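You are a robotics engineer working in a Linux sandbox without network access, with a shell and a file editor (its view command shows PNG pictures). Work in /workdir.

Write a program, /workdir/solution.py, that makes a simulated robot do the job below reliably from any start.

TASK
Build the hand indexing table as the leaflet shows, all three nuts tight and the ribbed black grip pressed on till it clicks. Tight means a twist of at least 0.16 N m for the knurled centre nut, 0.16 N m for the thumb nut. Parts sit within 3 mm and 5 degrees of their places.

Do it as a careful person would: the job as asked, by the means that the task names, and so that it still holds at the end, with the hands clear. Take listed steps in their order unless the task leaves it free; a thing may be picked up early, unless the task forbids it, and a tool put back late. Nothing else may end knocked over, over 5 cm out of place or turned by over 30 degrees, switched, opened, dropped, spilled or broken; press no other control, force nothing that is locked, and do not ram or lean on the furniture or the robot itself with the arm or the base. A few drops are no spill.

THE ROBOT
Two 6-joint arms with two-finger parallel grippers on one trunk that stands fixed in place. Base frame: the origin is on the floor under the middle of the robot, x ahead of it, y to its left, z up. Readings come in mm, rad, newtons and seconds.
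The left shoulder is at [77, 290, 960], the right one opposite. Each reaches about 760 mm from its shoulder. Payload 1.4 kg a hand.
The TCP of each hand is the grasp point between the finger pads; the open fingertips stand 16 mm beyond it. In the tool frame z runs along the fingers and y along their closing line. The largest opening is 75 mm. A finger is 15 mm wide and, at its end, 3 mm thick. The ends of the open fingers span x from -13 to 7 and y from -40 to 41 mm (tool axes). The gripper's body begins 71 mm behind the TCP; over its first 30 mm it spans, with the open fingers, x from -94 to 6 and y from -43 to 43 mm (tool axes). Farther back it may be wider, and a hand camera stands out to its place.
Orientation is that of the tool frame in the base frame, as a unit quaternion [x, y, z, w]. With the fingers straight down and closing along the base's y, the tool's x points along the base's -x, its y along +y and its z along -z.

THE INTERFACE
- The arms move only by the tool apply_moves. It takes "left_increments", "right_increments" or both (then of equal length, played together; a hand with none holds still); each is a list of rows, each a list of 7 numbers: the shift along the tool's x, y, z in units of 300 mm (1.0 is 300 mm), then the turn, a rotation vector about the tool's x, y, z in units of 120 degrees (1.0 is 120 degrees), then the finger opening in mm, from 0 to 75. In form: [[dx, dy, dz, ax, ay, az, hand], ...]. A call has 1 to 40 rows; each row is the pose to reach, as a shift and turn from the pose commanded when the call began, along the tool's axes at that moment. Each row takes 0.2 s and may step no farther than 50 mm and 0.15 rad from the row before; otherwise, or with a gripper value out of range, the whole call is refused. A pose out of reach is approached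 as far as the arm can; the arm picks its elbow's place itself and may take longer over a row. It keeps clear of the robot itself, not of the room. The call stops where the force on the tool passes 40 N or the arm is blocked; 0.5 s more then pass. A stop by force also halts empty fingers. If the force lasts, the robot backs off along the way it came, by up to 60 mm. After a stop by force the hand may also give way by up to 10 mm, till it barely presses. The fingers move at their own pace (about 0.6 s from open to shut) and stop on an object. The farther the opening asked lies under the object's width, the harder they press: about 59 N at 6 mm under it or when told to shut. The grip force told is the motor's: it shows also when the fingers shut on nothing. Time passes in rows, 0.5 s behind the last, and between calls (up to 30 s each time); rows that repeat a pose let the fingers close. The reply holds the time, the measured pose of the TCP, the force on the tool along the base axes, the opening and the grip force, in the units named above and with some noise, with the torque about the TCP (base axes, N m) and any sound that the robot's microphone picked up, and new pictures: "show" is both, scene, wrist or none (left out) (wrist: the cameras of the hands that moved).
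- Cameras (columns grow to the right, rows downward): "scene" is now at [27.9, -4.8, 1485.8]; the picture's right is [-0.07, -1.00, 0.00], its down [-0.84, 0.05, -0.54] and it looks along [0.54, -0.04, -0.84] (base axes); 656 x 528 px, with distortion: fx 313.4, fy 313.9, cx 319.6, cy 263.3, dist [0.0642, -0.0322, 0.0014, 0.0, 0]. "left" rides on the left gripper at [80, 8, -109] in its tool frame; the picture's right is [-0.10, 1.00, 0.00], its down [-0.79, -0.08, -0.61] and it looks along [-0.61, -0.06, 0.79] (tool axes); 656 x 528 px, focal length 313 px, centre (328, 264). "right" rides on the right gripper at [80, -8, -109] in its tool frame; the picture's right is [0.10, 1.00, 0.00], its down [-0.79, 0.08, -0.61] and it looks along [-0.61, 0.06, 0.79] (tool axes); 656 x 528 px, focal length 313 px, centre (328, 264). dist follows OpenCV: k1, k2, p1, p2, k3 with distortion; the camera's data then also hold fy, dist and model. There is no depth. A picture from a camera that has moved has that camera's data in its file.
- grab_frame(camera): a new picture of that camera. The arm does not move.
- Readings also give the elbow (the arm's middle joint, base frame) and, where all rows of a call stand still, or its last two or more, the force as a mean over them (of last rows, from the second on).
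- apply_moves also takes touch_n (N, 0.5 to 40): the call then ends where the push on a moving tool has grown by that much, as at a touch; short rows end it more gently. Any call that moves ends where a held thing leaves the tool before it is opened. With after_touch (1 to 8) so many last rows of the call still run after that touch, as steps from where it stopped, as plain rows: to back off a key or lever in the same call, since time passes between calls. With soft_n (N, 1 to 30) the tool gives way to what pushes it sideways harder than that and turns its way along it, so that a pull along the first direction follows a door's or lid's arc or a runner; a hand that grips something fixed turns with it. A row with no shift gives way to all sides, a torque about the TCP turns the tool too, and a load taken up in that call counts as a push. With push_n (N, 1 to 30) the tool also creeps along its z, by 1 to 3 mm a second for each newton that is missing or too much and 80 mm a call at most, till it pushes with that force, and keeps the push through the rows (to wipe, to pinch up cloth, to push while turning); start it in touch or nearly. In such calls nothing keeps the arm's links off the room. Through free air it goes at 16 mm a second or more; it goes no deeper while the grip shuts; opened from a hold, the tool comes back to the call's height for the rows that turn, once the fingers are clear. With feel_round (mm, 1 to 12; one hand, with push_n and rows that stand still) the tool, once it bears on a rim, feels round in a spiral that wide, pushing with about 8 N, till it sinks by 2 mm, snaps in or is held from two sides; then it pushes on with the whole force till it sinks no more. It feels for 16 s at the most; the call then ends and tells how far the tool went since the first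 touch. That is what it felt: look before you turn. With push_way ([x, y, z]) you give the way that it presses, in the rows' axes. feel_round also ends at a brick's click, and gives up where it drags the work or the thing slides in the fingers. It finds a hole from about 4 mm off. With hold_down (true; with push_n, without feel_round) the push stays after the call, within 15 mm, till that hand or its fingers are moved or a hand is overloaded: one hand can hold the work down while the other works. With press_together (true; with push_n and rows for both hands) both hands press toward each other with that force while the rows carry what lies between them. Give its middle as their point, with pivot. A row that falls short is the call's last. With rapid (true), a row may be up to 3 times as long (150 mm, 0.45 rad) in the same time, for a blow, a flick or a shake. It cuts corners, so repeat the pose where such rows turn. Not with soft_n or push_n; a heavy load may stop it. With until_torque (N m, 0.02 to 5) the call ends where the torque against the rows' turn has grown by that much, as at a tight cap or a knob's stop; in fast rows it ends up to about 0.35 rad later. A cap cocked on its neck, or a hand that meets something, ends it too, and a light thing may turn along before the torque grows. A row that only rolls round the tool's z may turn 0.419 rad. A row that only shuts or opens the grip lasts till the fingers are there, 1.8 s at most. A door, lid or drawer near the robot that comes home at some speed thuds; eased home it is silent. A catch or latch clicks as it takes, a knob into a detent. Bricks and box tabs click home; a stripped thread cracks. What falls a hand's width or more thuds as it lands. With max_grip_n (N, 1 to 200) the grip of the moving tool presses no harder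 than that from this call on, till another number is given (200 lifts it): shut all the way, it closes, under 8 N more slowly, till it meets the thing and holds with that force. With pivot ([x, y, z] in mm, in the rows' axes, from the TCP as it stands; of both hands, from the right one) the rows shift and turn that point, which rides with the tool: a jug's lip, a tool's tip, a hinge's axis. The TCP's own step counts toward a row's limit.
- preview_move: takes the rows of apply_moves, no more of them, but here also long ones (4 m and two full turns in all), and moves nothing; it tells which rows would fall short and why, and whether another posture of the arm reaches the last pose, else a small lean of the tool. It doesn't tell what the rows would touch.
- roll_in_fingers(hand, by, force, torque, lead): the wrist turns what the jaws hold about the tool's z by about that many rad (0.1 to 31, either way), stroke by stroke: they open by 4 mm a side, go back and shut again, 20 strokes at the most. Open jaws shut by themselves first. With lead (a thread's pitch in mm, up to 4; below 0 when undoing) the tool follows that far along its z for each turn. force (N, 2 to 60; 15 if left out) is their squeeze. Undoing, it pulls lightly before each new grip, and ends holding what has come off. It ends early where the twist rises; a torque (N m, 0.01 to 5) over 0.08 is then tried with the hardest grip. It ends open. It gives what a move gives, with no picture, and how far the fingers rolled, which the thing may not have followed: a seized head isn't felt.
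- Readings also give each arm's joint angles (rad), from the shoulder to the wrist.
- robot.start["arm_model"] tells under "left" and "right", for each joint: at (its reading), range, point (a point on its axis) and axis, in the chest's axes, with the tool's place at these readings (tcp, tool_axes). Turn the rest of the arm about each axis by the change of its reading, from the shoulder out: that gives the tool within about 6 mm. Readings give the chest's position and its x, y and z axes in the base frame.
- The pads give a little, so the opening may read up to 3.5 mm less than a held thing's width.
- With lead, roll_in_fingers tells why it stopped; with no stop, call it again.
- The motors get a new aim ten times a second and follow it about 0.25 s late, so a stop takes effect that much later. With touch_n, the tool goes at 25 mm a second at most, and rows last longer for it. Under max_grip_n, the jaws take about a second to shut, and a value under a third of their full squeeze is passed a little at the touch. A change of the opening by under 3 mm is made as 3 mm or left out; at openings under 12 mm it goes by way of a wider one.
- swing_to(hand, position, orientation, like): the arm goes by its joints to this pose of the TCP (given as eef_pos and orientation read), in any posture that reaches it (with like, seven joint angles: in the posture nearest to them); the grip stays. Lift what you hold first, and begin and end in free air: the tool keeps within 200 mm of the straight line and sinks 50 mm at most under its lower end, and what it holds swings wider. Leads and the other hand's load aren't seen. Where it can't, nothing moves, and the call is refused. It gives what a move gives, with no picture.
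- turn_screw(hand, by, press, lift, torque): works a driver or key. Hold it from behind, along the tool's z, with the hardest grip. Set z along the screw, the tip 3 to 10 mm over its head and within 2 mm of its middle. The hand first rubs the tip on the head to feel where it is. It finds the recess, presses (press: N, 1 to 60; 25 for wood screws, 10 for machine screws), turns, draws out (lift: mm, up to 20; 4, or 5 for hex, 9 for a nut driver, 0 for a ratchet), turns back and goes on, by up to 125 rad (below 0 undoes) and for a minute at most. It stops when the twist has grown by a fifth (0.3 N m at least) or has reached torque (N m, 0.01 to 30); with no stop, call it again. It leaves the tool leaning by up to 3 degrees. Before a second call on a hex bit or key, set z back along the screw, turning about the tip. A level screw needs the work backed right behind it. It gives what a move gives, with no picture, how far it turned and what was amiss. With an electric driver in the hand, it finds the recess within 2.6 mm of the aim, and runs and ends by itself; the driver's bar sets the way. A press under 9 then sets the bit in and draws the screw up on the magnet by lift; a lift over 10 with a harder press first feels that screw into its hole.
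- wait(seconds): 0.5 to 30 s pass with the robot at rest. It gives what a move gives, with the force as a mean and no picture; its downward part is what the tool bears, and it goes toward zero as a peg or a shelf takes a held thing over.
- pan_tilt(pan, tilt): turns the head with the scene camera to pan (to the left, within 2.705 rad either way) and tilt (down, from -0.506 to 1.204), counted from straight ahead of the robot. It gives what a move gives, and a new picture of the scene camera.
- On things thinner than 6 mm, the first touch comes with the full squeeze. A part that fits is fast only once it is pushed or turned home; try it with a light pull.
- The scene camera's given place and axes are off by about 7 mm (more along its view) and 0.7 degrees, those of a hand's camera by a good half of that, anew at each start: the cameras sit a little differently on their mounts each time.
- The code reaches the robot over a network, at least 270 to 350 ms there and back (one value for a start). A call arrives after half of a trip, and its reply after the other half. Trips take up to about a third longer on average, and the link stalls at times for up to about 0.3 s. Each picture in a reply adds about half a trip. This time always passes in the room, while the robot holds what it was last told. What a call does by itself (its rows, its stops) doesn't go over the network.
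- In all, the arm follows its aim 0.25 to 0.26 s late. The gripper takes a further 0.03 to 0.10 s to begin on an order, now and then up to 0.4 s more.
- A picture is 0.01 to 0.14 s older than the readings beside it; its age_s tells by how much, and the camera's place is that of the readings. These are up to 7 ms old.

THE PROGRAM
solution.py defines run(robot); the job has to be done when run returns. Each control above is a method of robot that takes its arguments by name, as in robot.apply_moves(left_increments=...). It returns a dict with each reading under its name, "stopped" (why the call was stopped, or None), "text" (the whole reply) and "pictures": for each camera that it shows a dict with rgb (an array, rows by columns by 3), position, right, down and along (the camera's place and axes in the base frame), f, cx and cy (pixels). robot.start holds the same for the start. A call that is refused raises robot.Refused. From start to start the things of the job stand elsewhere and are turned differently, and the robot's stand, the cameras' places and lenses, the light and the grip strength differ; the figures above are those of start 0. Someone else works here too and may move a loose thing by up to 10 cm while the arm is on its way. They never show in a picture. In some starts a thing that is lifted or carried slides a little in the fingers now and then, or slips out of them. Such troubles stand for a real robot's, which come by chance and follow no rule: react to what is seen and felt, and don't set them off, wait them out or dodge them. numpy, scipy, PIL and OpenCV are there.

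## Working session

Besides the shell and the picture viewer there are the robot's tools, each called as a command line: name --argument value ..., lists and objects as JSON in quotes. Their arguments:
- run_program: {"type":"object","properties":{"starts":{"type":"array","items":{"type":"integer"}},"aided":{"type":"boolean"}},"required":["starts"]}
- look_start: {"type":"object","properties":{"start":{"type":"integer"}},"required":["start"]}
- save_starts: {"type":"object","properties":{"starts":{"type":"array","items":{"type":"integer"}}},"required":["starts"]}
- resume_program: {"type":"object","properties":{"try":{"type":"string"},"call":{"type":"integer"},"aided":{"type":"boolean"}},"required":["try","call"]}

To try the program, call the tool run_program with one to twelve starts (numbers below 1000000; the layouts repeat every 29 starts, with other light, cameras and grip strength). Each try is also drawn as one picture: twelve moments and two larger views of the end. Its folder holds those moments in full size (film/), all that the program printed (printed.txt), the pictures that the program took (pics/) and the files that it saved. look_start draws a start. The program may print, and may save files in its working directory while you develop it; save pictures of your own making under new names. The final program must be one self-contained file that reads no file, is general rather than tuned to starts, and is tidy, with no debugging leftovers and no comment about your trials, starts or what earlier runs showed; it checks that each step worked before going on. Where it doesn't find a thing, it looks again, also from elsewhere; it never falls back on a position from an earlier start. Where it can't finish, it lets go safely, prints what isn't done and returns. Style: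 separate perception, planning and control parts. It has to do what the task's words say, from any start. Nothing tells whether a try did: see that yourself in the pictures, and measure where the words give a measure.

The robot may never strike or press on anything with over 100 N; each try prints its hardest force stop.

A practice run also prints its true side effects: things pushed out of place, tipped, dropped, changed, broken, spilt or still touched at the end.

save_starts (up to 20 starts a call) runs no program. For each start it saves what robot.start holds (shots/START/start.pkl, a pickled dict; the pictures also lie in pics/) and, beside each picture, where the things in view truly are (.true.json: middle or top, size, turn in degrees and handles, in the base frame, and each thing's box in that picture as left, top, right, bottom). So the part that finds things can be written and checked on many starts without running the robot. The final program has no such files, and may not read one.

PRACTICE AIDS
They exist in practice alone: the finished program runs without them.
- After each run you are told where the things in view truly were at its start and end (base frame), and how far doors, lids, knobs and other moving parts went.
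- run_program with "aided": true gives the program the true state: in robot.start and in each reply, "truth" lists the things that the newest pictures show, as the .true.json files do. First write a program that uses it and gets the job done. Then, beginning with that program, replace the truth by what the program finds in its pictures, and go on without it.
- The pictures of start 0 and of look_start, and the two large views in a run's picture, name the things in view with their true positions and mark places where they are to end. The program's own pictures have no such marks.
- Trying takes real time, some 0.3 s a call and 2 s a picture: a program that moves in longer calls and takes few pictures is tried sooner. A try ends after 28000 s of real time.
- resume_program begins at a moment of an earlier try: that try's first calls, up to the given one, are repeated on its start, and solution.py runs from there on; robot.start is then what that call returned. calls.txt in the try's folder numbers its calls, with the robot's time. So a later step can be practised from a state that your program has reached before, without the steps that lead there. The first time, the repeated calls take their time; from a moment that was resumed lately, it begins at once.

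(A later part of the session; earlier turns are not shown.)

View /workdir/pics/l2.png

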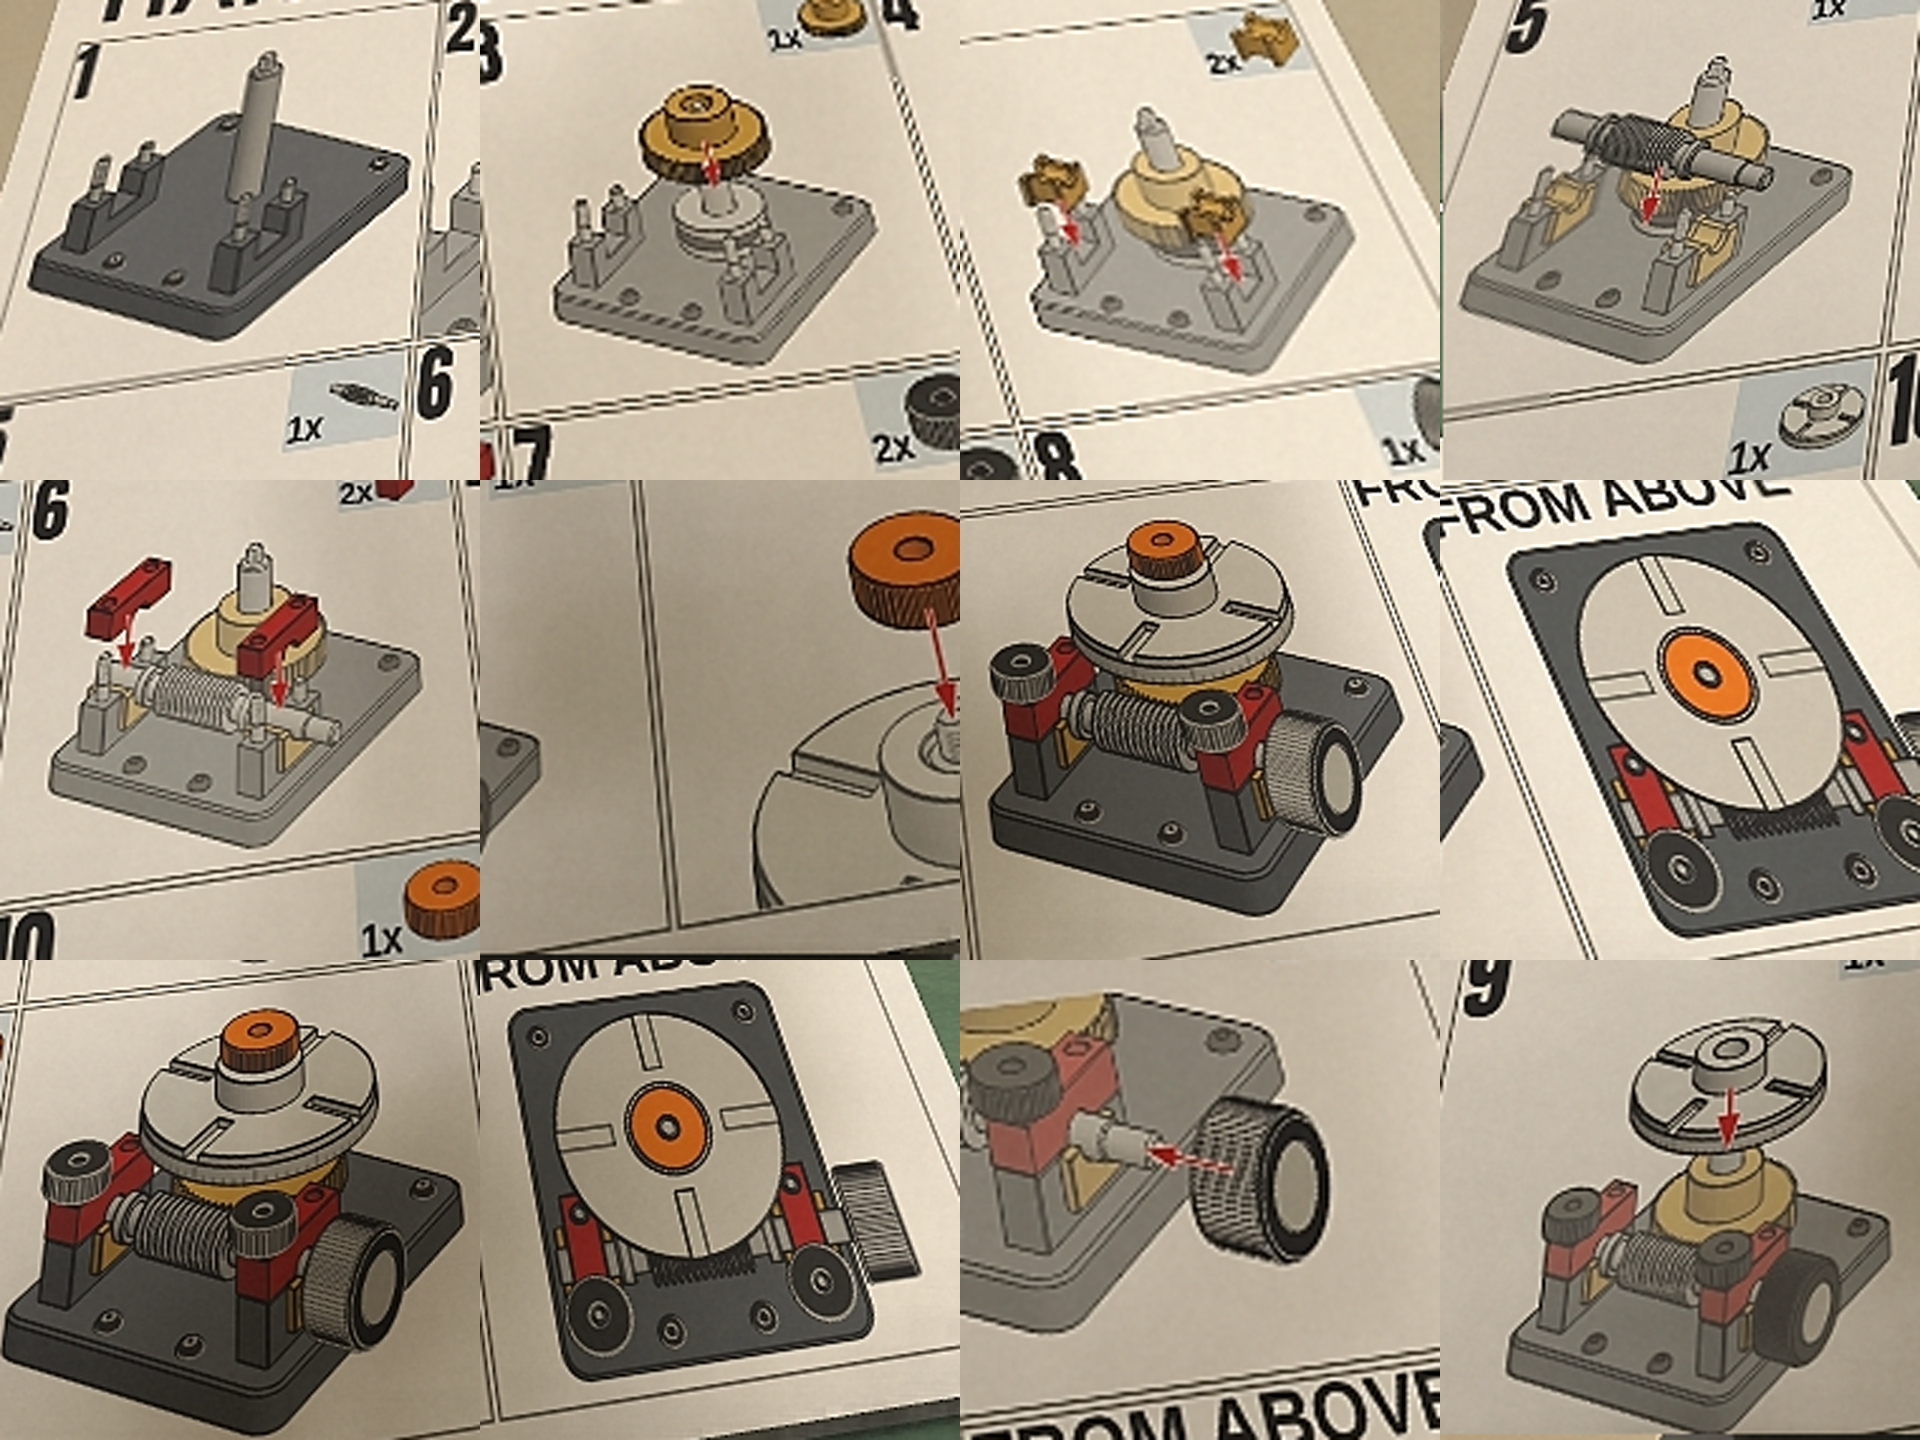

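```bash
cd /workdir; cat > util.py <<'E'
import numpy as np, cv2, json, pickle, glob
def loadpic(path):
    d=json.load(open(path.replace('.png','.json')))
    d={k:(np.array(v) if isinstance(v,list) else v) for k,v in d.items()}
    d['rgb']=cv2.imread(path)[:,:,::-1].copy()
    return d
def ray(p,u,v):
    K=np.array([[p['f'],0,p['cx']],[0,p.get('fy',p['f']),p['cy']],[0,0,1]])
    x=cv2.undistortPoints(np.array([[[u,v]]],float),K,np.array(p.get('dist',np.zeros(5)),float))[0,0]
    return p['right']*x[0]+p['down']*x[1]+p['along']
def onplane(p,u,v,z):
    r=ray(p,u,v);return p['position']+r*(z-p['position'][2])/r[2]
def truth(i):
    T={}
    for c in ['scene','left','right']:
        for t in json.load(open(f'/workdir/shots/{i}/pics/000_{c}.true.json'))['things']:
            T[(t['name'],tuple(t['centre']))]=t
    return list(T.values())
def montage(ims,cols,path,size=None):
    if size: ims=[cv2.resize(i,size,interpolation=cv2.INTER_CUBIC if size[0]>i.shape[1] else cv2.INTER_AREA) for i in ims]
    ims=list(ims)
    while len(ims)%cols: ims.append(np.zeros_like(ims[0]))
    cv2.imwrite(path,np.vstack([np.hstack(ims[k:k+cols]) for k in range(0,len(ims),cols)]))
E
python3 -c "
from util import *
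p=loadpic('runs/003_start17/pics/016_scene.png')
print(onplane(p,325,247,752))
for i in range(0,29,3):
    d=pickle.load(open(f'shots/{i}/start.pkl','rb'))
    print([(round(q['f'],1),q['cx'],q['cy'],q.get('dist')) for q in d['pictures'].values()])
    from scipy.spatial.transform import Rotation as R
    for s in ('left','right'):
        Rt=R.from_quat(d[s+'_orientation']).as_matrix();q=d['pictures'][s]
        print('  ',(Rt.T@(q['position']-d[s+'_eef_pos'])).round(1),(Rt.T@q['right']).round(3),(Rt.T@q['along']).round(3))
"

```

```text
[433.14097284  27.08726065 752.        ]
[(313.4, 319.6, 263.3, array([ 0.0642, -0.0322,  0.0014,  0.    ,  0.    ])), (313.4, 328.0, 264.0, None), (313.4, 328.0, 264.0, None)]
   [  79.7    7.8 -109.8] [-0.096  0.995  0.001] [-0.61 -0.06  0.79]
   [  79.9   -7.5 -110. ] [0.098 0.995 0.001] [-0.609  0.06   0.791]
[(319.5, 319.6, 263.3, array([ 0.0642, -0.0322,  0.0014,  0.    ,  0.    ])), (313.4, 328.0, 264.0, None), (313.4, 328.0, 264.0, None)]
   [  80.3    8.3 -109.6] [-0.099  0.995 -0.002] [-0.608 -0.059  0.792]
   [  80.4   -7.8 -110.1] [ 0.095  0.996 -0.001] [-0.608  0.059  0.792]
[(344.6, 319.6, 263.3, array([ 0.0642, -0.0322,  0.0014,  0.    ,  0.    ])), (313.4, 328.0, 264.0, None), (313.4, 328.0, 264.0, None)]
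   [  80.     8.  -109.9] [-0.098  0.995 -0.001] [-0.609 -0.059  0.791]
   [  80.5   -8.3 -110.4] [ 0.095  0.995 -0.001] [-0.609  0.059  0.791]
[(330.2, 319.6, 263.3, array([ 0.0642, -0.0322,  0.0014,  0.    ,  0.    ])), (313.4, 328.0, 264.0, None), (313.4, 328.0, 264.0, None)]
   [  79.8    7.5 -109.8] [-0.098  0.995 -0.002] [-0.61  -0.058  0.79 ]
   [  80.4   -7.3 -110.1] [0.097 0.995 0.001] [-0.61   0.059  0.791]
[(311.5, 319.6, 263.3, array([ 0.0642, -0.0322,  0.0014,  0.    ,  0.    ])), (313.4, 328.0, 264.0, None), (313.4, 328.0, 264.0, None)]
   [  79.6    8.1 -109.5] [-0.099  0.995  0.001] [-0.61  -0.062  0.79 ]
   [  80.6   -7.2 -110.3] [0.097 0.995 0.001] [-0.611  0.059  0.79 ]
[(300.8, 319.6, 263.3, array([ 0.0642, -0.0322,  0.0014,  0.    ,  0.    ])), (313.4, 328.0, 264.0, None), (313.4, 328.0, 264.0, None)]
   [  79.4    6.8 -109.9] [-0.097  0.995 -0.   ] [-0.61  -0.059  0.79 ]
   [  80.2   -7.4 -110.4] [ 0.099  0.995 -0.   ] [-0.609  0.061  0.791]
[(279.1, 319.6, 263.3, array([ 0.0642, -0.0322,  0.0014,  0.    ,  0.    ])), (313.4, 328.0, 264.0, None), (313.4, 328.0, 264.0, None)]
   [  79.7    8.  -109.7] [-0.099  0.995  0.001] [-0.609 -0.062  0.791]
   [  79.9   -7.3 -110.1] [0.097 0.995 0.002] [-0.609  0.058  0.791]
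[(281.8, 319.6, 263.3, array([ 0.0642, -0.0322,  0.0014,  0.    ,  0.    ])), (313.4, 328.0, 264.0, None), (313.4, 328.0, 264.0, None)]
   [  80.3    8.1 -109.7] [-0.097  0.995  0.   ] [-0.61 -0.06  0.79]
   [  80.6   -7.8 -110.1] [0.098 0.995 0.001] [-0.61   0.059  0.79 ]
[(290.8, 319.6, 263.3, array([ 0.0642, -0.0322,  0.0014,  0.    ,  0.    ])), (313.4, 328.0, 264.0, None), (313.4, 328.0, 264.0, None)]
   [  79.6    8.  -109.7] [-0.097  0.995 -0.001] [-0.608 -0.059  0.792]
   [  80.6   -7.5 -110.1] [ 0.098  0.995 -0.001] [-0.609  0.061  0.791]
[(288.4, 319.6, 263.3, array([ 0.0642, -0.0322,  0.0014,  0.    ,  0.    ])), (313.4, 328.0, 264.0, None), (313.4, 328.0, 264.0, None)]
   [  81.     7.5 -109.6] [-0.097  0.995 -0.   ] [-0.609 -0.059  0.791]
   [  79.5   -8.5 -110.3] [ 0.097  0.995 -0.001] [-0.608  0.06   0.792]
```

```bash
cd /workdir; cat > explib.py <<'E'
import numpy as np, pickle
from scipy.spatial.transform import Rotation as Rot
DOWN=np.diag([-1.,1,-1])
LOG=[]
def ori(yaw=0,pitch=0,roll=0):
    return Rot.from_euler('ZYX',[yaw,-pitch,roll],degrees=True).as_matrix()@DOWN
class Arm:
    def __init__(s,robot,side):
        s.r=robot;s.side=side
        s.p=np.array(robot.start[side+'_eef_pos']);s.R=Rot.from_quat(robot.start[side+'_orientation']).as_matrix();s.w=75
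    def go(s,p,R=None,w=None,show='none',step=30,hold=2,tag='',**kw):
        w=s.w if w is None else w
        R=s.R if R is None else R
        d=s.R.T@(np.array(p)-s.p);rv=Rot.from_matrix(s.R.T@R).as_rotvec()
        n=int(max(1,np.ceil(np.linalg.norm(d)/step),np.ceil(np.linalg.norm(rv)/0.12)))
        rows=[list(d*k/n/300)+list(rv*k/n/np.radians(120))+[w] for k in range(1,n+1)]
        rows+= [rows[-1]]*hold
        rep=s.r.apply_moves(**{s.side+'_increments':rows},show=show,**kw)
        s.p=np.array(p,float);s.R=R;s.w=w
        LOG.append(dict(side=s.side,p=s.p,R=R,w=w,tag=tag,rep=rep))
        return rep
def save():
    pickle.dump(LOG,open('log.pkl','wb'))
E
cat explib.py > solution.py; cat >> solution.py <<'E'
def run(robot):
    L=Arm(robot,'left');R=Arm(robot,'right')
    R.go([280,-450,1000],ori(0))
    def look(A,t,yaw,z,pitch=0,back=25,tag=''):
        Rm=ori(yaw,pitch)
        f=Rot.from_euler('z',yaw,degrees=True).apply([1,0,0])
        A.go([t[0]+f[0]*back,t[1]+f[1]*back,z],Rm,show='wrist',tag=tag)
    B=(433,27)
    L.go([400,60,900],ori(0))
    for yaw in (0,30,-30,-70,-110,70):
        look(L,B,yaw,870,back=10,tag='base')
    look(L,B,0,900,back=60,tag='base')
    look(L,B,0,870,back=-20,tag='base')
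    look(L,B,0,830,back=-50,tag='base')
    look(L,B,0,860,back=-30,pitch=-20,tag='base')
    look(L,B,0,820,back=-50,pitch=-20,tag='base')
    look(L,B,0,870,back=-30,tag='base')
    for t,tag in (((365,98),'cnut'),((449,108),'bearing'),((307,206),'wheel'),((436,309),'plate'),((299,23),'tnut'),((225,30),'shell')):
        look(L,t,0,860,back=0)
        look(L,t,0,795,back=10,tag=tag)
        look(L,t,0,860,back=0)
    L.go([300,420,1000],ori(0,0))
    R.go([350,-250,900],ori(0))
    for t,tag in (((505,-152),'worm'),((541,-263),'grip'),((428,-123),'shell'),((439,-290),'clamp')):
        for yaw in (0,60,-50):
            look(R,t,yaw,860,back=0) if yaw==0 else None
            look(R,t,yaw,812 if tag in('worm','grip') else 795,back=10,tag=tag)
        look(R,t,0,860,back=0)
    R.go([280,-450,1000],ori(0),show='scene')
    save()
E
```

```text
(no output)
```

run_program --starts '[17]'

```text
start 17: the program ran to its end; ended at 147 s after 55 calls; force stops 0; side effects: none; picture: runs/004_start17/film.png
truly, at the start (base frame, mm): thrust bearing middle [449.0, 108.0, 748.0], turned 26.0 degrees; worm wheel middle [307.0, 206.0, 755.0], turned -14.0 degrees; slotted face plate middle [436.0, 309.0, 753.0], turned -122.0 degrees; worm shaft middle [505.0, -152.0, 760.0], turned -15.0 degrees; half shell middle [428.0, -123.0, 748.0], turned -119.0 degrees; saddle clamp middle [306.0, -306.0, 748.0], turned 19.0 degrees; half shell middle [225.0, 30.0, 748.0], turned -153.0 degrees; saddle clamp middle [439.0, -290.0, 748.0], turned -49.0 degrees; thumb nut middle [299.0, 23.0, 747.0], turned -62.0 degrees; thumb nut middle [240.0, -60.0, 747.0], turned -111.0 degrees; knurled centre nut middle [365.0, 98.0, 747.0], turned 123.0 degrees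; ribbed hand grip middle [541.0, -263.0, 764.0], turned -93.0 degrees; worm holder middle [508.0, -143.0, 751.0], turned -108.0 degrees; knob holder middle [540.0, -264.0, 744.0], turned -93.0 degrees; sample gear middle [355.0, -438.0, 749.0], turned -90.0 degrees; hand table leaflet middle [667.0, 112.0, 873.0], turned -92.0 degrees
truly, at the end (base frame, mm): thrust bearing middle [449.0, 108.0, 748.0], turned 26.0 degrees; worm wheel middle [307.0, 206.0, 755.0], turned -14.0 degrees; slotted face plate middle [436.0, 309.0, 753.0], turned -122.0 degrees; worm shaft middle [505.0, -152.0, 760.0], turned -15.0 degrees; half shell middle [428.0, -123.0, 748.0], turned -119.0 degrees; saddle clamp middle [306.0, -306.0, 748.0], turned 19.0 degrees; half shell middle [225.0, 30.0, 748.0], turned -153.0 degrees; saddle clamp middle [439.0, -290.0, 748.0], turned -49.0 degrees; thumb nut middle [299.0, 23.0, 747.0], turned -62.0 degrees; thumb nut middle [240.0, -60.0, 747.0], turned -111.0 degrees; knurled centre nut middle [365.0, 98.0, 747.0], turned 123.0 degrees; ribbed hand grip middle [541.0, -263.0, 764.0], turned -93.0 degrees; sample gear middle [355.0, -438.0, 749.0], turned -90.0 degrees; brown sample mailer left inner wall middle [350.0, -537.0, 741.0], turned to 0.0 degrees (shut 90.0, open 0.0); brown sample mailer left wall top middle [350.0, -570.0, 741.0], turned to 0.0 degrees (shut 90.0, open 0.0); brown sample mailer left front ear middle [264.0, -613.0, 741.0], turned to -0.0 degrees (shut 90.0, open 0.0)
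truly, parts that move: brown sample mailer left inner wall turns from 90 (shut) to 0 (open) degrees: 0 at the start, 0 to 0 on the way, 0 at the end; brown sample mailer left wall top turns from 90 (shut) to 0 (open) degrees: 0 at the start, 0 to 0 on the way, 0 at the end; brown sample mailer left outer wall turns from 90 (shut) to 0 (open) degrees: -0 at the start, -0 to -0 on the way, -0 at the end; brown sample mailer left back ear turns from 90 (shut) to 0 (open) degrees: 0 at the start, 0 to 0 on the way, 0 at the end; brown sample mailer left front ear turns from 90 (shut) to 0 (open) degrees: -0 at the start, -0 to -0 on the way, -0 at the end
```

```bash
cd /workdir; ls runs/004_start17 | head -20; cat > v.py <<'E'
from util import *
from scipy.spatial.transform import Rotation as Rot
L=pickle.load(open('runs/004_start17/log.pkl','rb'))
ims=[]
for e in L:
    if e['tag']=='base':
        ims.append(e['rep']['pictures'][e['side']]['rgb'][::-1,::-1,::-1])
    if e['tag']:
        r=e['rep'];s=e['side']
        print(e['tag'],(r[s+'_eef_pos']-e['p']).round(1),np.degrees(Rot.from_matrix(Rot.from_quat(r[s+'_orientation']).as_matrix()@e['R'].T).as_rotvec()).round(1),r[s+'_wrist_force'])
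montage(ims[:6]+ims[8:11],3,'pics/l.png')
E
python3 v.py
```

```text
calls.txt
film
film.png
log.pkl
pics
printed.txt
solution.py
base [3.3 0.1 6.4] [-0.5 -1.  -0.2] [2.3, -0.7, 0.6]
base [-1.   0.1 -3.5] [ 0.4  0.5 -0.5] [-0.3, -0.5, 0.1]
base [1.9 0.4 3.6] [-0.9 -1.3  3.8] [-0.2, -0.3, -0.1]
base [-0.9  3.3 -3.5] [0.2 0.  3.9] [-1.4, 1.1, -0.4]
base [-0.4  2.7 -3.5] [0.2 0.1 3.9] [0.6, 0.7, -0.1]
base [-2.4  0.9 -3.2] [0.2 0.1 2.8] [0.4, -1.1, -0.3]
base [-29.9   9.1 -16.3] [ 0.5  0.5 31.2] [-0.3, -0.7, 0.3]
base [-18.4 -31.  -18.3] [ 0.2  0.2 31. ] [-2.3, 1.7, -0.6]
base [ -7.8 -50.2  -9.8] [-0.8 -0.5 31.1] [0.0, -0.6, -0.5]
base [-13.1 -38.5 -11.3] [-0.3 -0.9 31.3] [-0.9, 0.7, -0.5]
base [ -6.4 -49.2 -10. ] [-0.6 -1.1 31.1] [0.2, 0.9, 0.7]
base [-12.2 -39.5 -15.6] [-0.6  0.  31.2] [0.3, 0.8, -0.1]
cnut [-45.4 -66.5 -12.3] [-0.9 -0.2 31.3] [0.6, -1.2, 1.0]
bearing [-61.2 -24.  -11.5] [-0.8 -0.5 31.3] [0.8, 0.6, 0.3]
wheel [ -92.4 -112.4  -12.9] [-0.9  0.  31.3] [0.1, 0.5, -0.6]
plate [-164.3  -57.8  -11.9] [-0.2 -0.5 31.3] [-0.8, 0.4, 5.4]
tnut [  3.3 -90.3 -10.2] [-0.8  0.  31.3] [0.1, 0.5, -0.5]
shell [   8.9 -128.6  -10.8] [-0.6  0.  31.3] [-0.3, -0.1, 1.6]
worm [0.3 1.  4.9] [ 0.3 -0.3  0. ] [0.5, 0.5, -0.2]
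worm [-1.  -1.6 -2.7] [-0.3  0.2 -0.5] [0.3, 0.3, -0.6]
worm [-0.6  0.3 -2.3] [-0.2  0.5  0.5] [1.8, 0.2, 0.3]
grip [-13.   37.5   2.4] [ 0.  -0.5 -0.1] [1.3, 0.2, 0.0]
grip [-14.2  35.7  -2.9] [-0.2  0.  -0.5] [1.4, 0.1, 0.7]
grip [-14.9  37.9  -2.4] [-0.1  0.3  0.5] [1.0, 0.9, 0.4]
shell [-13.3  39.3   3. ] [ 0.3 -0.3  0. ] [-0.4, 0.2, 0.8]
shell [-14.1  36.   -3.4] [-0.2 -0.1 -0.5] [1.1, 0.0, 0.4]
shell [-14.7  37.5  -2.7] [-0.3 -0.1  0.2] [1.3, -0.6, 0.2]
clamp [-12.5  37.2   2.7] [-0.3 -0.8  0. ] [-0.3, 0.1, -0.4]
clamp [-13.5  36.2  -2.2] [-0.1 -0.3 -0.5] [0.7, -0.1, 0.5]
clamp [-13.8  37.2  -2.4] [-0.2  0.1  0.5] [1.1, 1.3, -0.6]
```

View /workdir/pics/l.png

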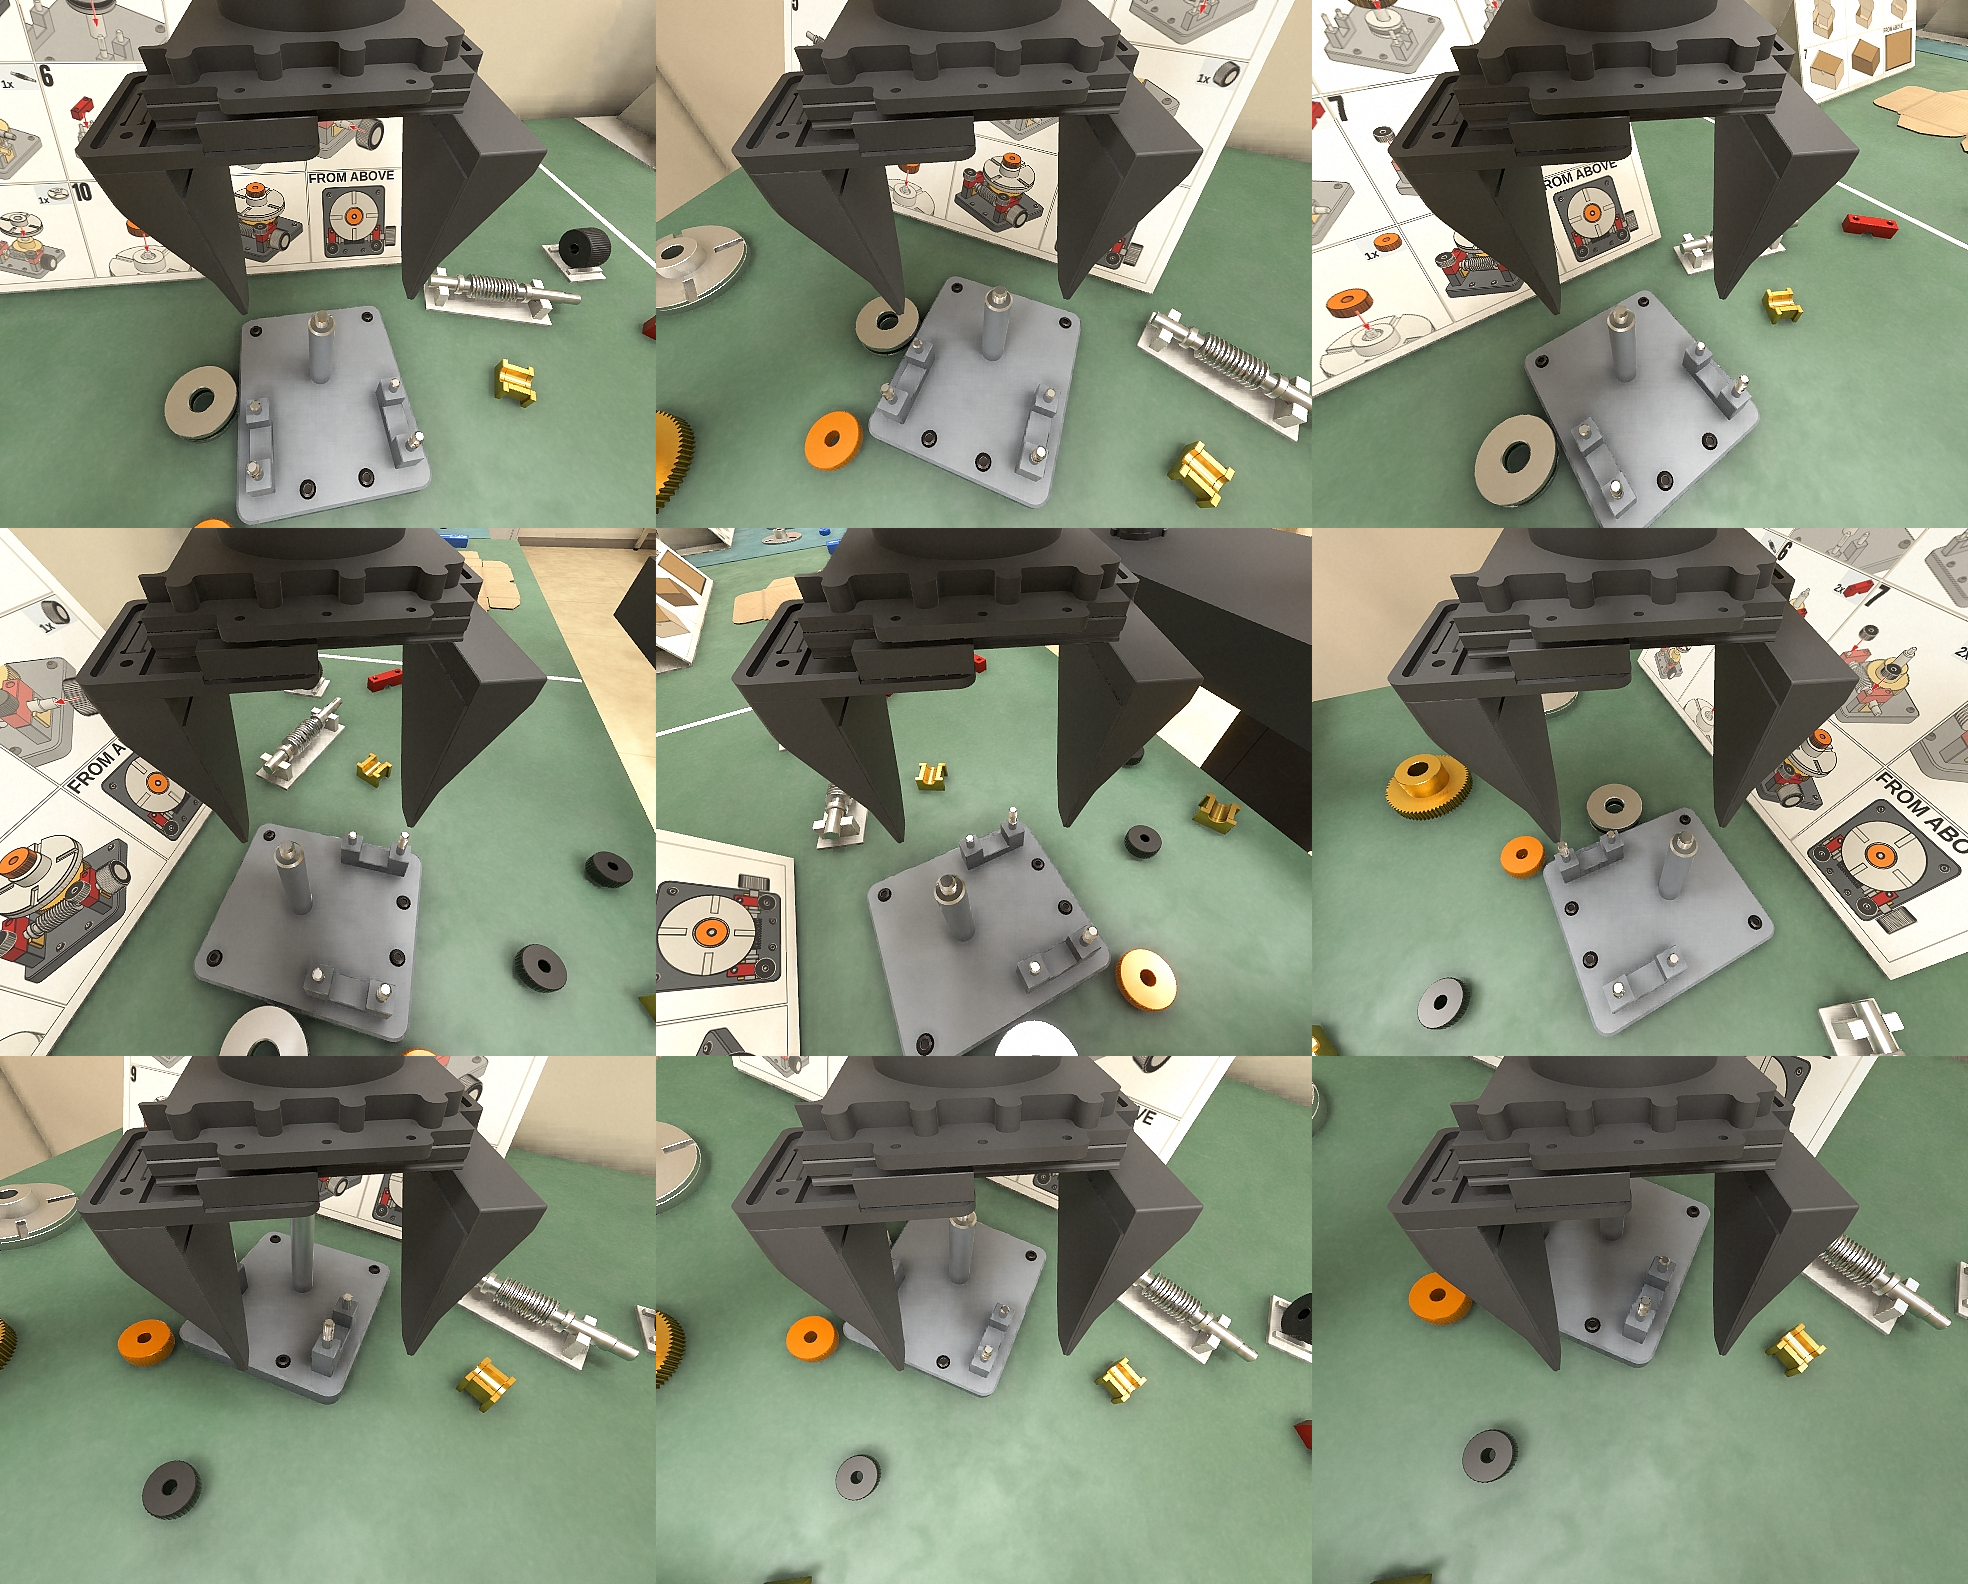

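```bash
cd /workdir; cat > v.py <<'E'
from util import *
L=pickle.load(open('runs/004_start17/log.pkl','rb'))
base=set(L[0]['rep'].keys())
for i,e in enumerate(L):
    r=e['rep']
    ex={k:v for k,v in r.items() if k not in base and 'allow' not in k}
    if ex or r['stopped']: print(i,e['tag'],r['stopped'],ex,r[e['side']+'_joint angles'])
ims=[]
for e in L:
    if e['tag'] in('worm','grip','shell','clamp') and e['side']=='right':
        ims.append(e['rep']['pictures'][e['side']]['rgb'][::-1,::-1,::-1][130:,100:560])
montage(ims,4,'pics/l.png')
E
python3 v.py
```

```text
4 base None {'left hand out of reach, approached as far as the arm can': 'row 9 (row 9: joint 4 at its end (1 is at the shoulder); short by 3.0 mm and 0.052 rad)'} [0.613, 1.182, 0.0, 0.408, 1.524, 1.573, 0.155]
8 base None {'left hand out of reach, approached as far as the arm can': 'row 7 (row 7: joint 4 at its end (1 is at the shoulder); short by 4.0 mm and 0.035 rad)'} [0.501, 1.124, 0.0, 0.489, 1.541, 1.571, 1.045]
32  None {'left hand out of reach, approached as far as the arm can': "row 13 (row 13: the arm would meet the robot's body; short by 19.0 mm and 0.0 rad)"} [0.63, -0.604, 0.0, 2.332, 1.4, 1.571, 1.176]
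39  None {'right hand out of reach, approached as far as the arm can': 'row 3 (row 3: joint 4 at its end (1 is at the shoulder); short by 10.0 mm and 0.0 rad)'} [0.143, 1.232, 0.0, 0.361, 1.538, 1.573, 0.148]
```

View /workdir/pics/l.png

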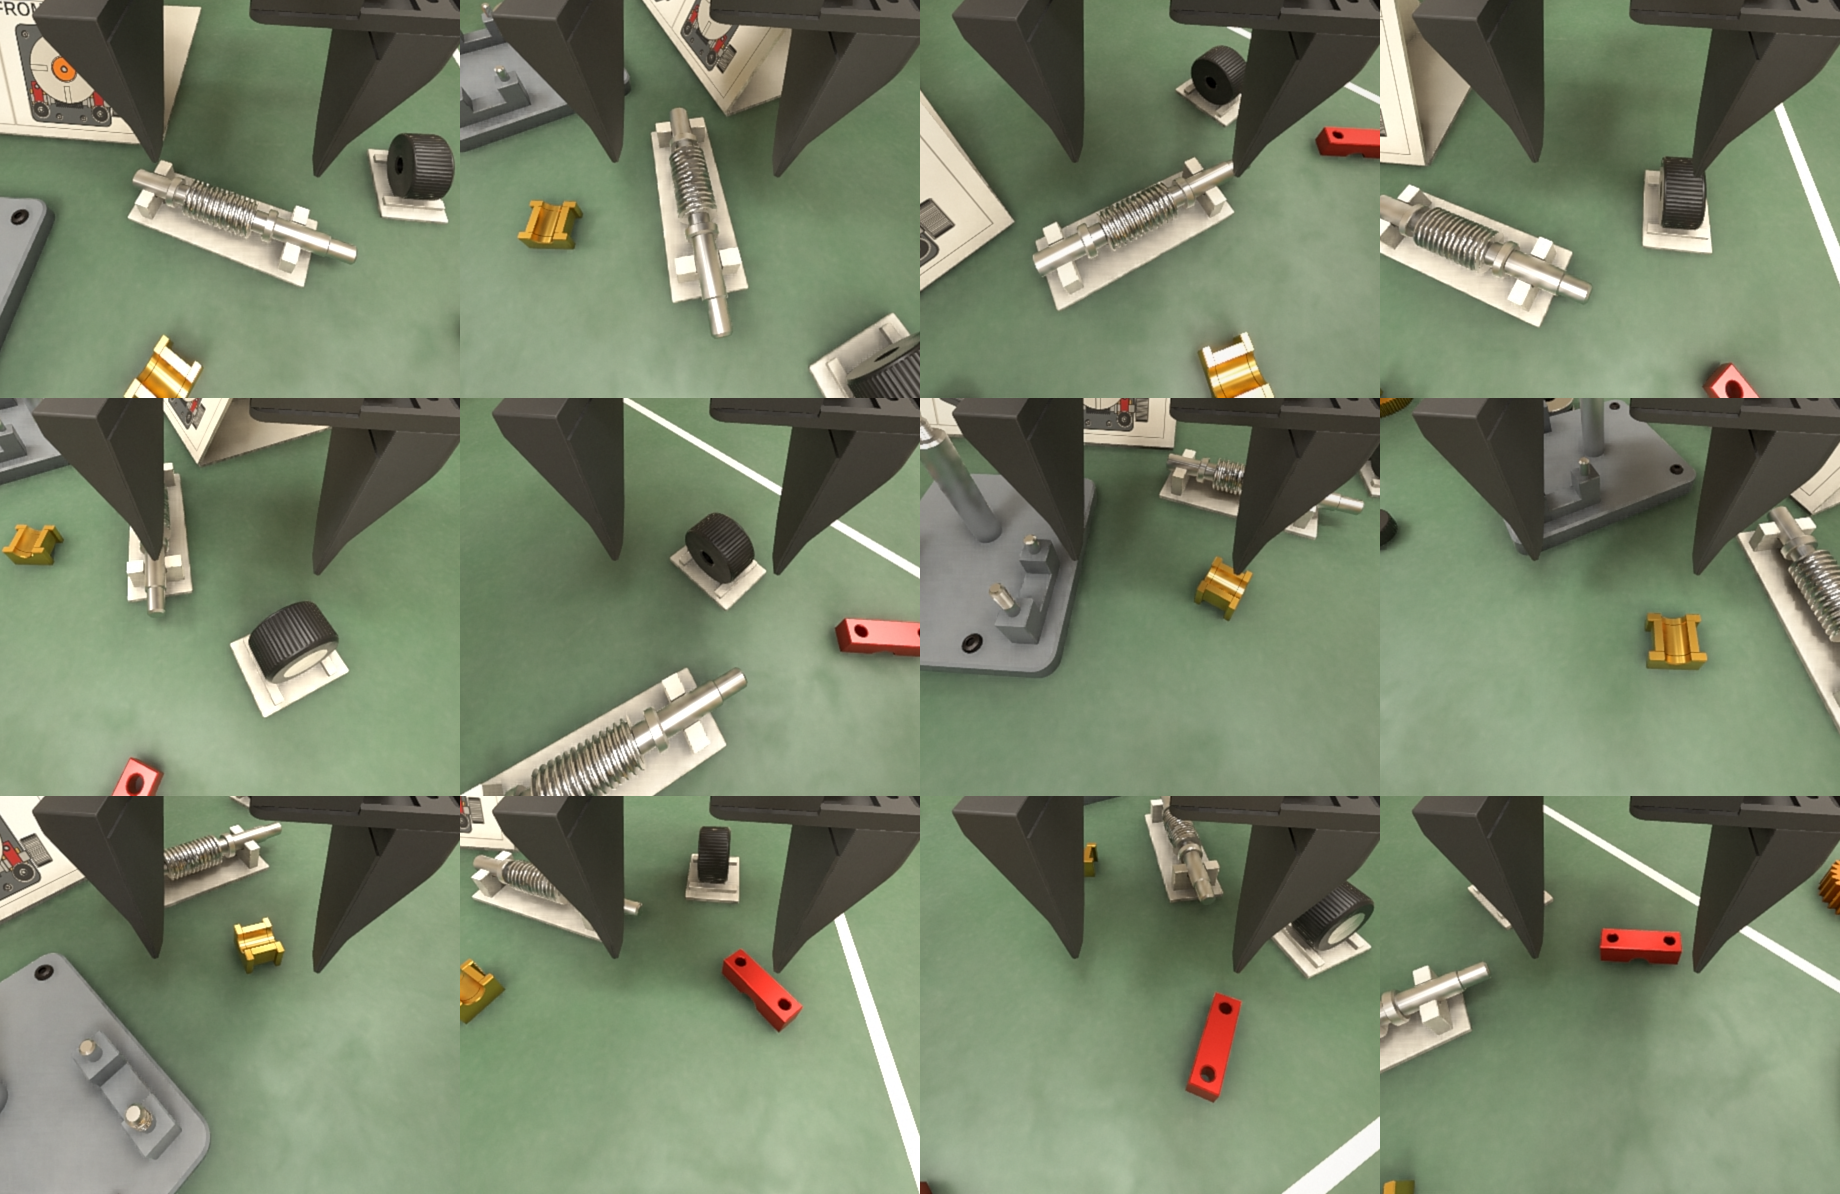

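```bash
cd /workdir; cat > kin.py <<'E'
import numpy as np
from scipy.spatial.transform import Rotation as Rot
def rot(v):
    v=np.asarray(v,float);a=np.sqrt(v@v)
    if a<1e-12: return np.eye(3)
    x,y,z=v/a;K=np.array([[0,-z,y],[z,0,-x],[-y,x,0]])
    return np.eye(3)+np.sin(a)*K+(1-np.cos(a))*K@K
class Chain:
    def __init__(s,m,chest=(0,0,960)):
        s.ix=[i for i in range(7) if np.any(m['axis'][i])]
        s.at=np.array(m['at'])[s.ix];s.rng=np.array(m['range'])[s.ix]
        s.pt=np.array(m['point'])[s.ix]+chest;s.ax=np.array(m['axis'])[s.ix];s.ax/=np.linalg.norm(s.ax,axis=1)[:,None]
        s.T0=np.eye(4);s.T0[:3,3]=np.array(m['tcp'])+chest;s.T0[:3,:3]=Rot.from_matrix(np.array(m['tool_axes']).T).as_matrix()
    def fk(s,q,full=False):
        T=np.eye(4);P=[];A=[]
        for i in range(6):
            P.append(T[:3,:3]@s.pt[i]+T[:3,3]);A.append(T[:3,:3]@s.ax[i])
            R=rot(s.ax[i]*(q[i]-s.at[i]));M=np.eye(4);M[:3,:3]=R;M[:3,3]=s.pt[i]-R@s.pt[i];T=T@M
        T=T@s.T0
        return (T,np.array(P),np.array(A)) if full else T
    def ik(s,p,R,q):
        q=q.copy()
        for it in range(40):
            T,P,A=s.fk(q,True)
            e=np.r_[p-T[:3,3],200*Rot.from_matrix(R@T[:3,:3].T).as_rotvec()]
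            if np.linalg.norm(e)<.05: break
            J=np.vstack([np.cross(A,T[:3,3]-P).T,200*A.T])
            dq=np.linalg.solve(J.T@J+20*np.eye(6),J.T@e)
            q+=dq*min(1,.4/np.abs(dq).max())
        return q,np.linalg.norm(e)
E
cat > v.py <<'E'
from util import *;from kin import *;from explib import ori
L=pickle.load(open('runs/004_start17/log.pkl','rb'))
d=pickle.load(open('shots/17/start.pkl','rb'))
C={s:Chain(d['arm_model'][s]) for s in('left','right')}
E=[]
for e in L:
    s=e['side'];r=e['rep'];c=C[s];T=c.fk(np.array(r[s+'_joint angles'])[c.ix])
    E.append(np.r_[T[:3,3]-r[s+'_eef_pos'],np.degrees(Rot.from_matrix(T[:3,:3]@Rot.from_quat(r[s+'_orientation']).as_matrix().T).as_rotvec())])
print(np.abs(E).max(0).round(2))
c=C['left'];np.set_printoptions(suppress=True,precision=2,linewidth=150)
T,P,A=c.fk(np.zeros(6),True);print(T,P,A,c.rng,sep='\n')
T,P,A=C['right'].fk(np.zeros(6),True);print(T,P,A,sep='\n')
for yaw in (0,90):
  print('yaw rel',yaw)
  for z in (750,780,820,860,900):
    out=[]
    for pitch in (-15,0,5,10,15,20,30,40):
        q=c.at.copy();ok=[]
        for r in range(150,800,10):
            R=rot([0,-np.radians(pitch),0])@ori(yaw)
            q,e=c.ik(np.array([60+r,300,z]),R,q)
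            if e<1 and np.all(q>c.rng[:,0]) and np.all(q<c.rng[:,1]): ok.append(r)
        out.append((pitch,min(ok),max(ok)) if ok else None)
    print(z,out)
E
python3 v.py
```

```text
[0.73 0.69 0.73 0.18 0.18 0.16]
[[   1.     -0.     -0.     64.02]
 [  -0.      0.     -1.    133.69]
 [   0.      1.      0.   1542.91]
 [   0.      0.      0.      1.  ]]
[[  60.    300.    919.1 ]
 [  80.05  299.98  960.  ]
 [  80.06  299.98 1223.96]
 [  20.04  299.95 1468.88]
 [ -19.56  299.99 1542.85]
 [  20.01  264.64 1542.86]]
[[ 0.  0. -1.]
 [ 0.  1.  0.]
 [ 0.  1. -0.]
 [ 0.  1.  0.]
 [-1.  0. -0.]
 [ 0.  1. -0.]]
[[-2.58  3.02]
 [-1.54  2.06]
 [ 0.03  3.05]
 [-1.54  1.54]
 [ 0.03  3.11]
 [-2.06  2.06]]
[[   1.      0.     -0.     63.97]
 [   0.      0.      1.   -133.68]
 [   0.     -1.      0.   1542.89]
 [   0.      0.      0.      1.  ]]
[[  60.   -300.    919.1 ]
 [  79.98 -299.92  960.  ]
 [  80.03 -299.96 1224.  ]
 [  20.01 -299.98 1468.91]
 [ -19.52 -300.02 1542.89]
 [  19.96 -264.71 1542.82]]
[[ 0.  0.  1.]
 [-0.  1.  0.]
 [-0.  1.  0.]
 [-0.  1. -0.]
 [ 1.  0.  0.]
 [-0.  1.  0.]]
yaw rel 0
750 [(-15, 150, 420), (0, 150, 490), (5, 150, 510), (10, 150, 530), (15, 150, 550), (20, 150, 570), (30, 190, 610), (40, 230, 650)]
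780 [(-15, 150, 420), (0, 150, 490), (5, 150, 510), (10, 150, 530), (15, 150, 550), (20, 150, 570), (30, 180, 610), (40, 220, 650)]
820 [(-15, 150, 410), (0, 150, 480), (5, 150, 500), (10, 150, 520), (15, 150, 540), (20, 150, 560), (30, 150, 610), (40, 190, 650)]
860 [(-15, 150, 390), (0, 150, 470), (5, 150, 490), (10, 150, 510), (15, 150, 530), (20, 150, 550), (30, 150, 600), (40, 150, 640)]
900 [(-15, 150, 360), (0, 150, 450), (5, 150, 470), (10, 150, 500), (15, 150, 520), (20, 150, 540), (30, 150, 590), (40, 150, 630)]
yaw rel 90
750 [(-15, 150, 460), (0, 150, 530), (5, 150, 550), (10, 150, 570), (15, 160, 590), (20, 180, 610), (30, 220, 650), None]
780 [(-15, 150, 460), (0, 150, 530), (5, 150, 550), (10, 150, 570), (15, 150, 590), (20, 170, 610), (30, 220, 650), (40, 260, 690)]
820 [(-15, 150, 440), (0, 150, 520), (5, 150, 540), (10, 150, 560), (15, 150, 580), (20, 150, 610), (30, 180, 650), (40, 240, 680)]
860 [(-15, 150, 420), (0, 150, 510), (5, 150, 530), (10, 150, 550), (15, 150, 580), (20, 150, 600), (30, 150, 640), (40, 150, 680)]
900 [(-15, 150, 390), (0, 150, 490), (5, 150, 520), (10, 150, 540), (15, 150, 560), (20, 150, 590), (30, 150, 630), (40, 150, 670)]
```

```bash
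cd /workdir; cat > v.py <<'E'
from util import *
L=pickle.load(open('runs/004_start17/log.pkl','rb'))
ims=[e['rep']['pictures'][e['side']]['rgb'][::-1,::-1,::-1] for e in L if e['tag']=='base']
im2=[e['rep']['pictures'][e['side']]['rgb'][::-1,::-1,::-1] for e in L if e['tag']=='shell' and e['side']=='right']
c=[ims[0][288:528,215:455],ims[3][280:520,190:430],ims[4][270:510,215:455],ims[5][270:510,220:460],ims[6][130:370,165:405],im2[2][288:528,80:320]]
montage(c,3,'pics/l.png',(660,660))
E
python3 v.py
```

```text
(no output)
```

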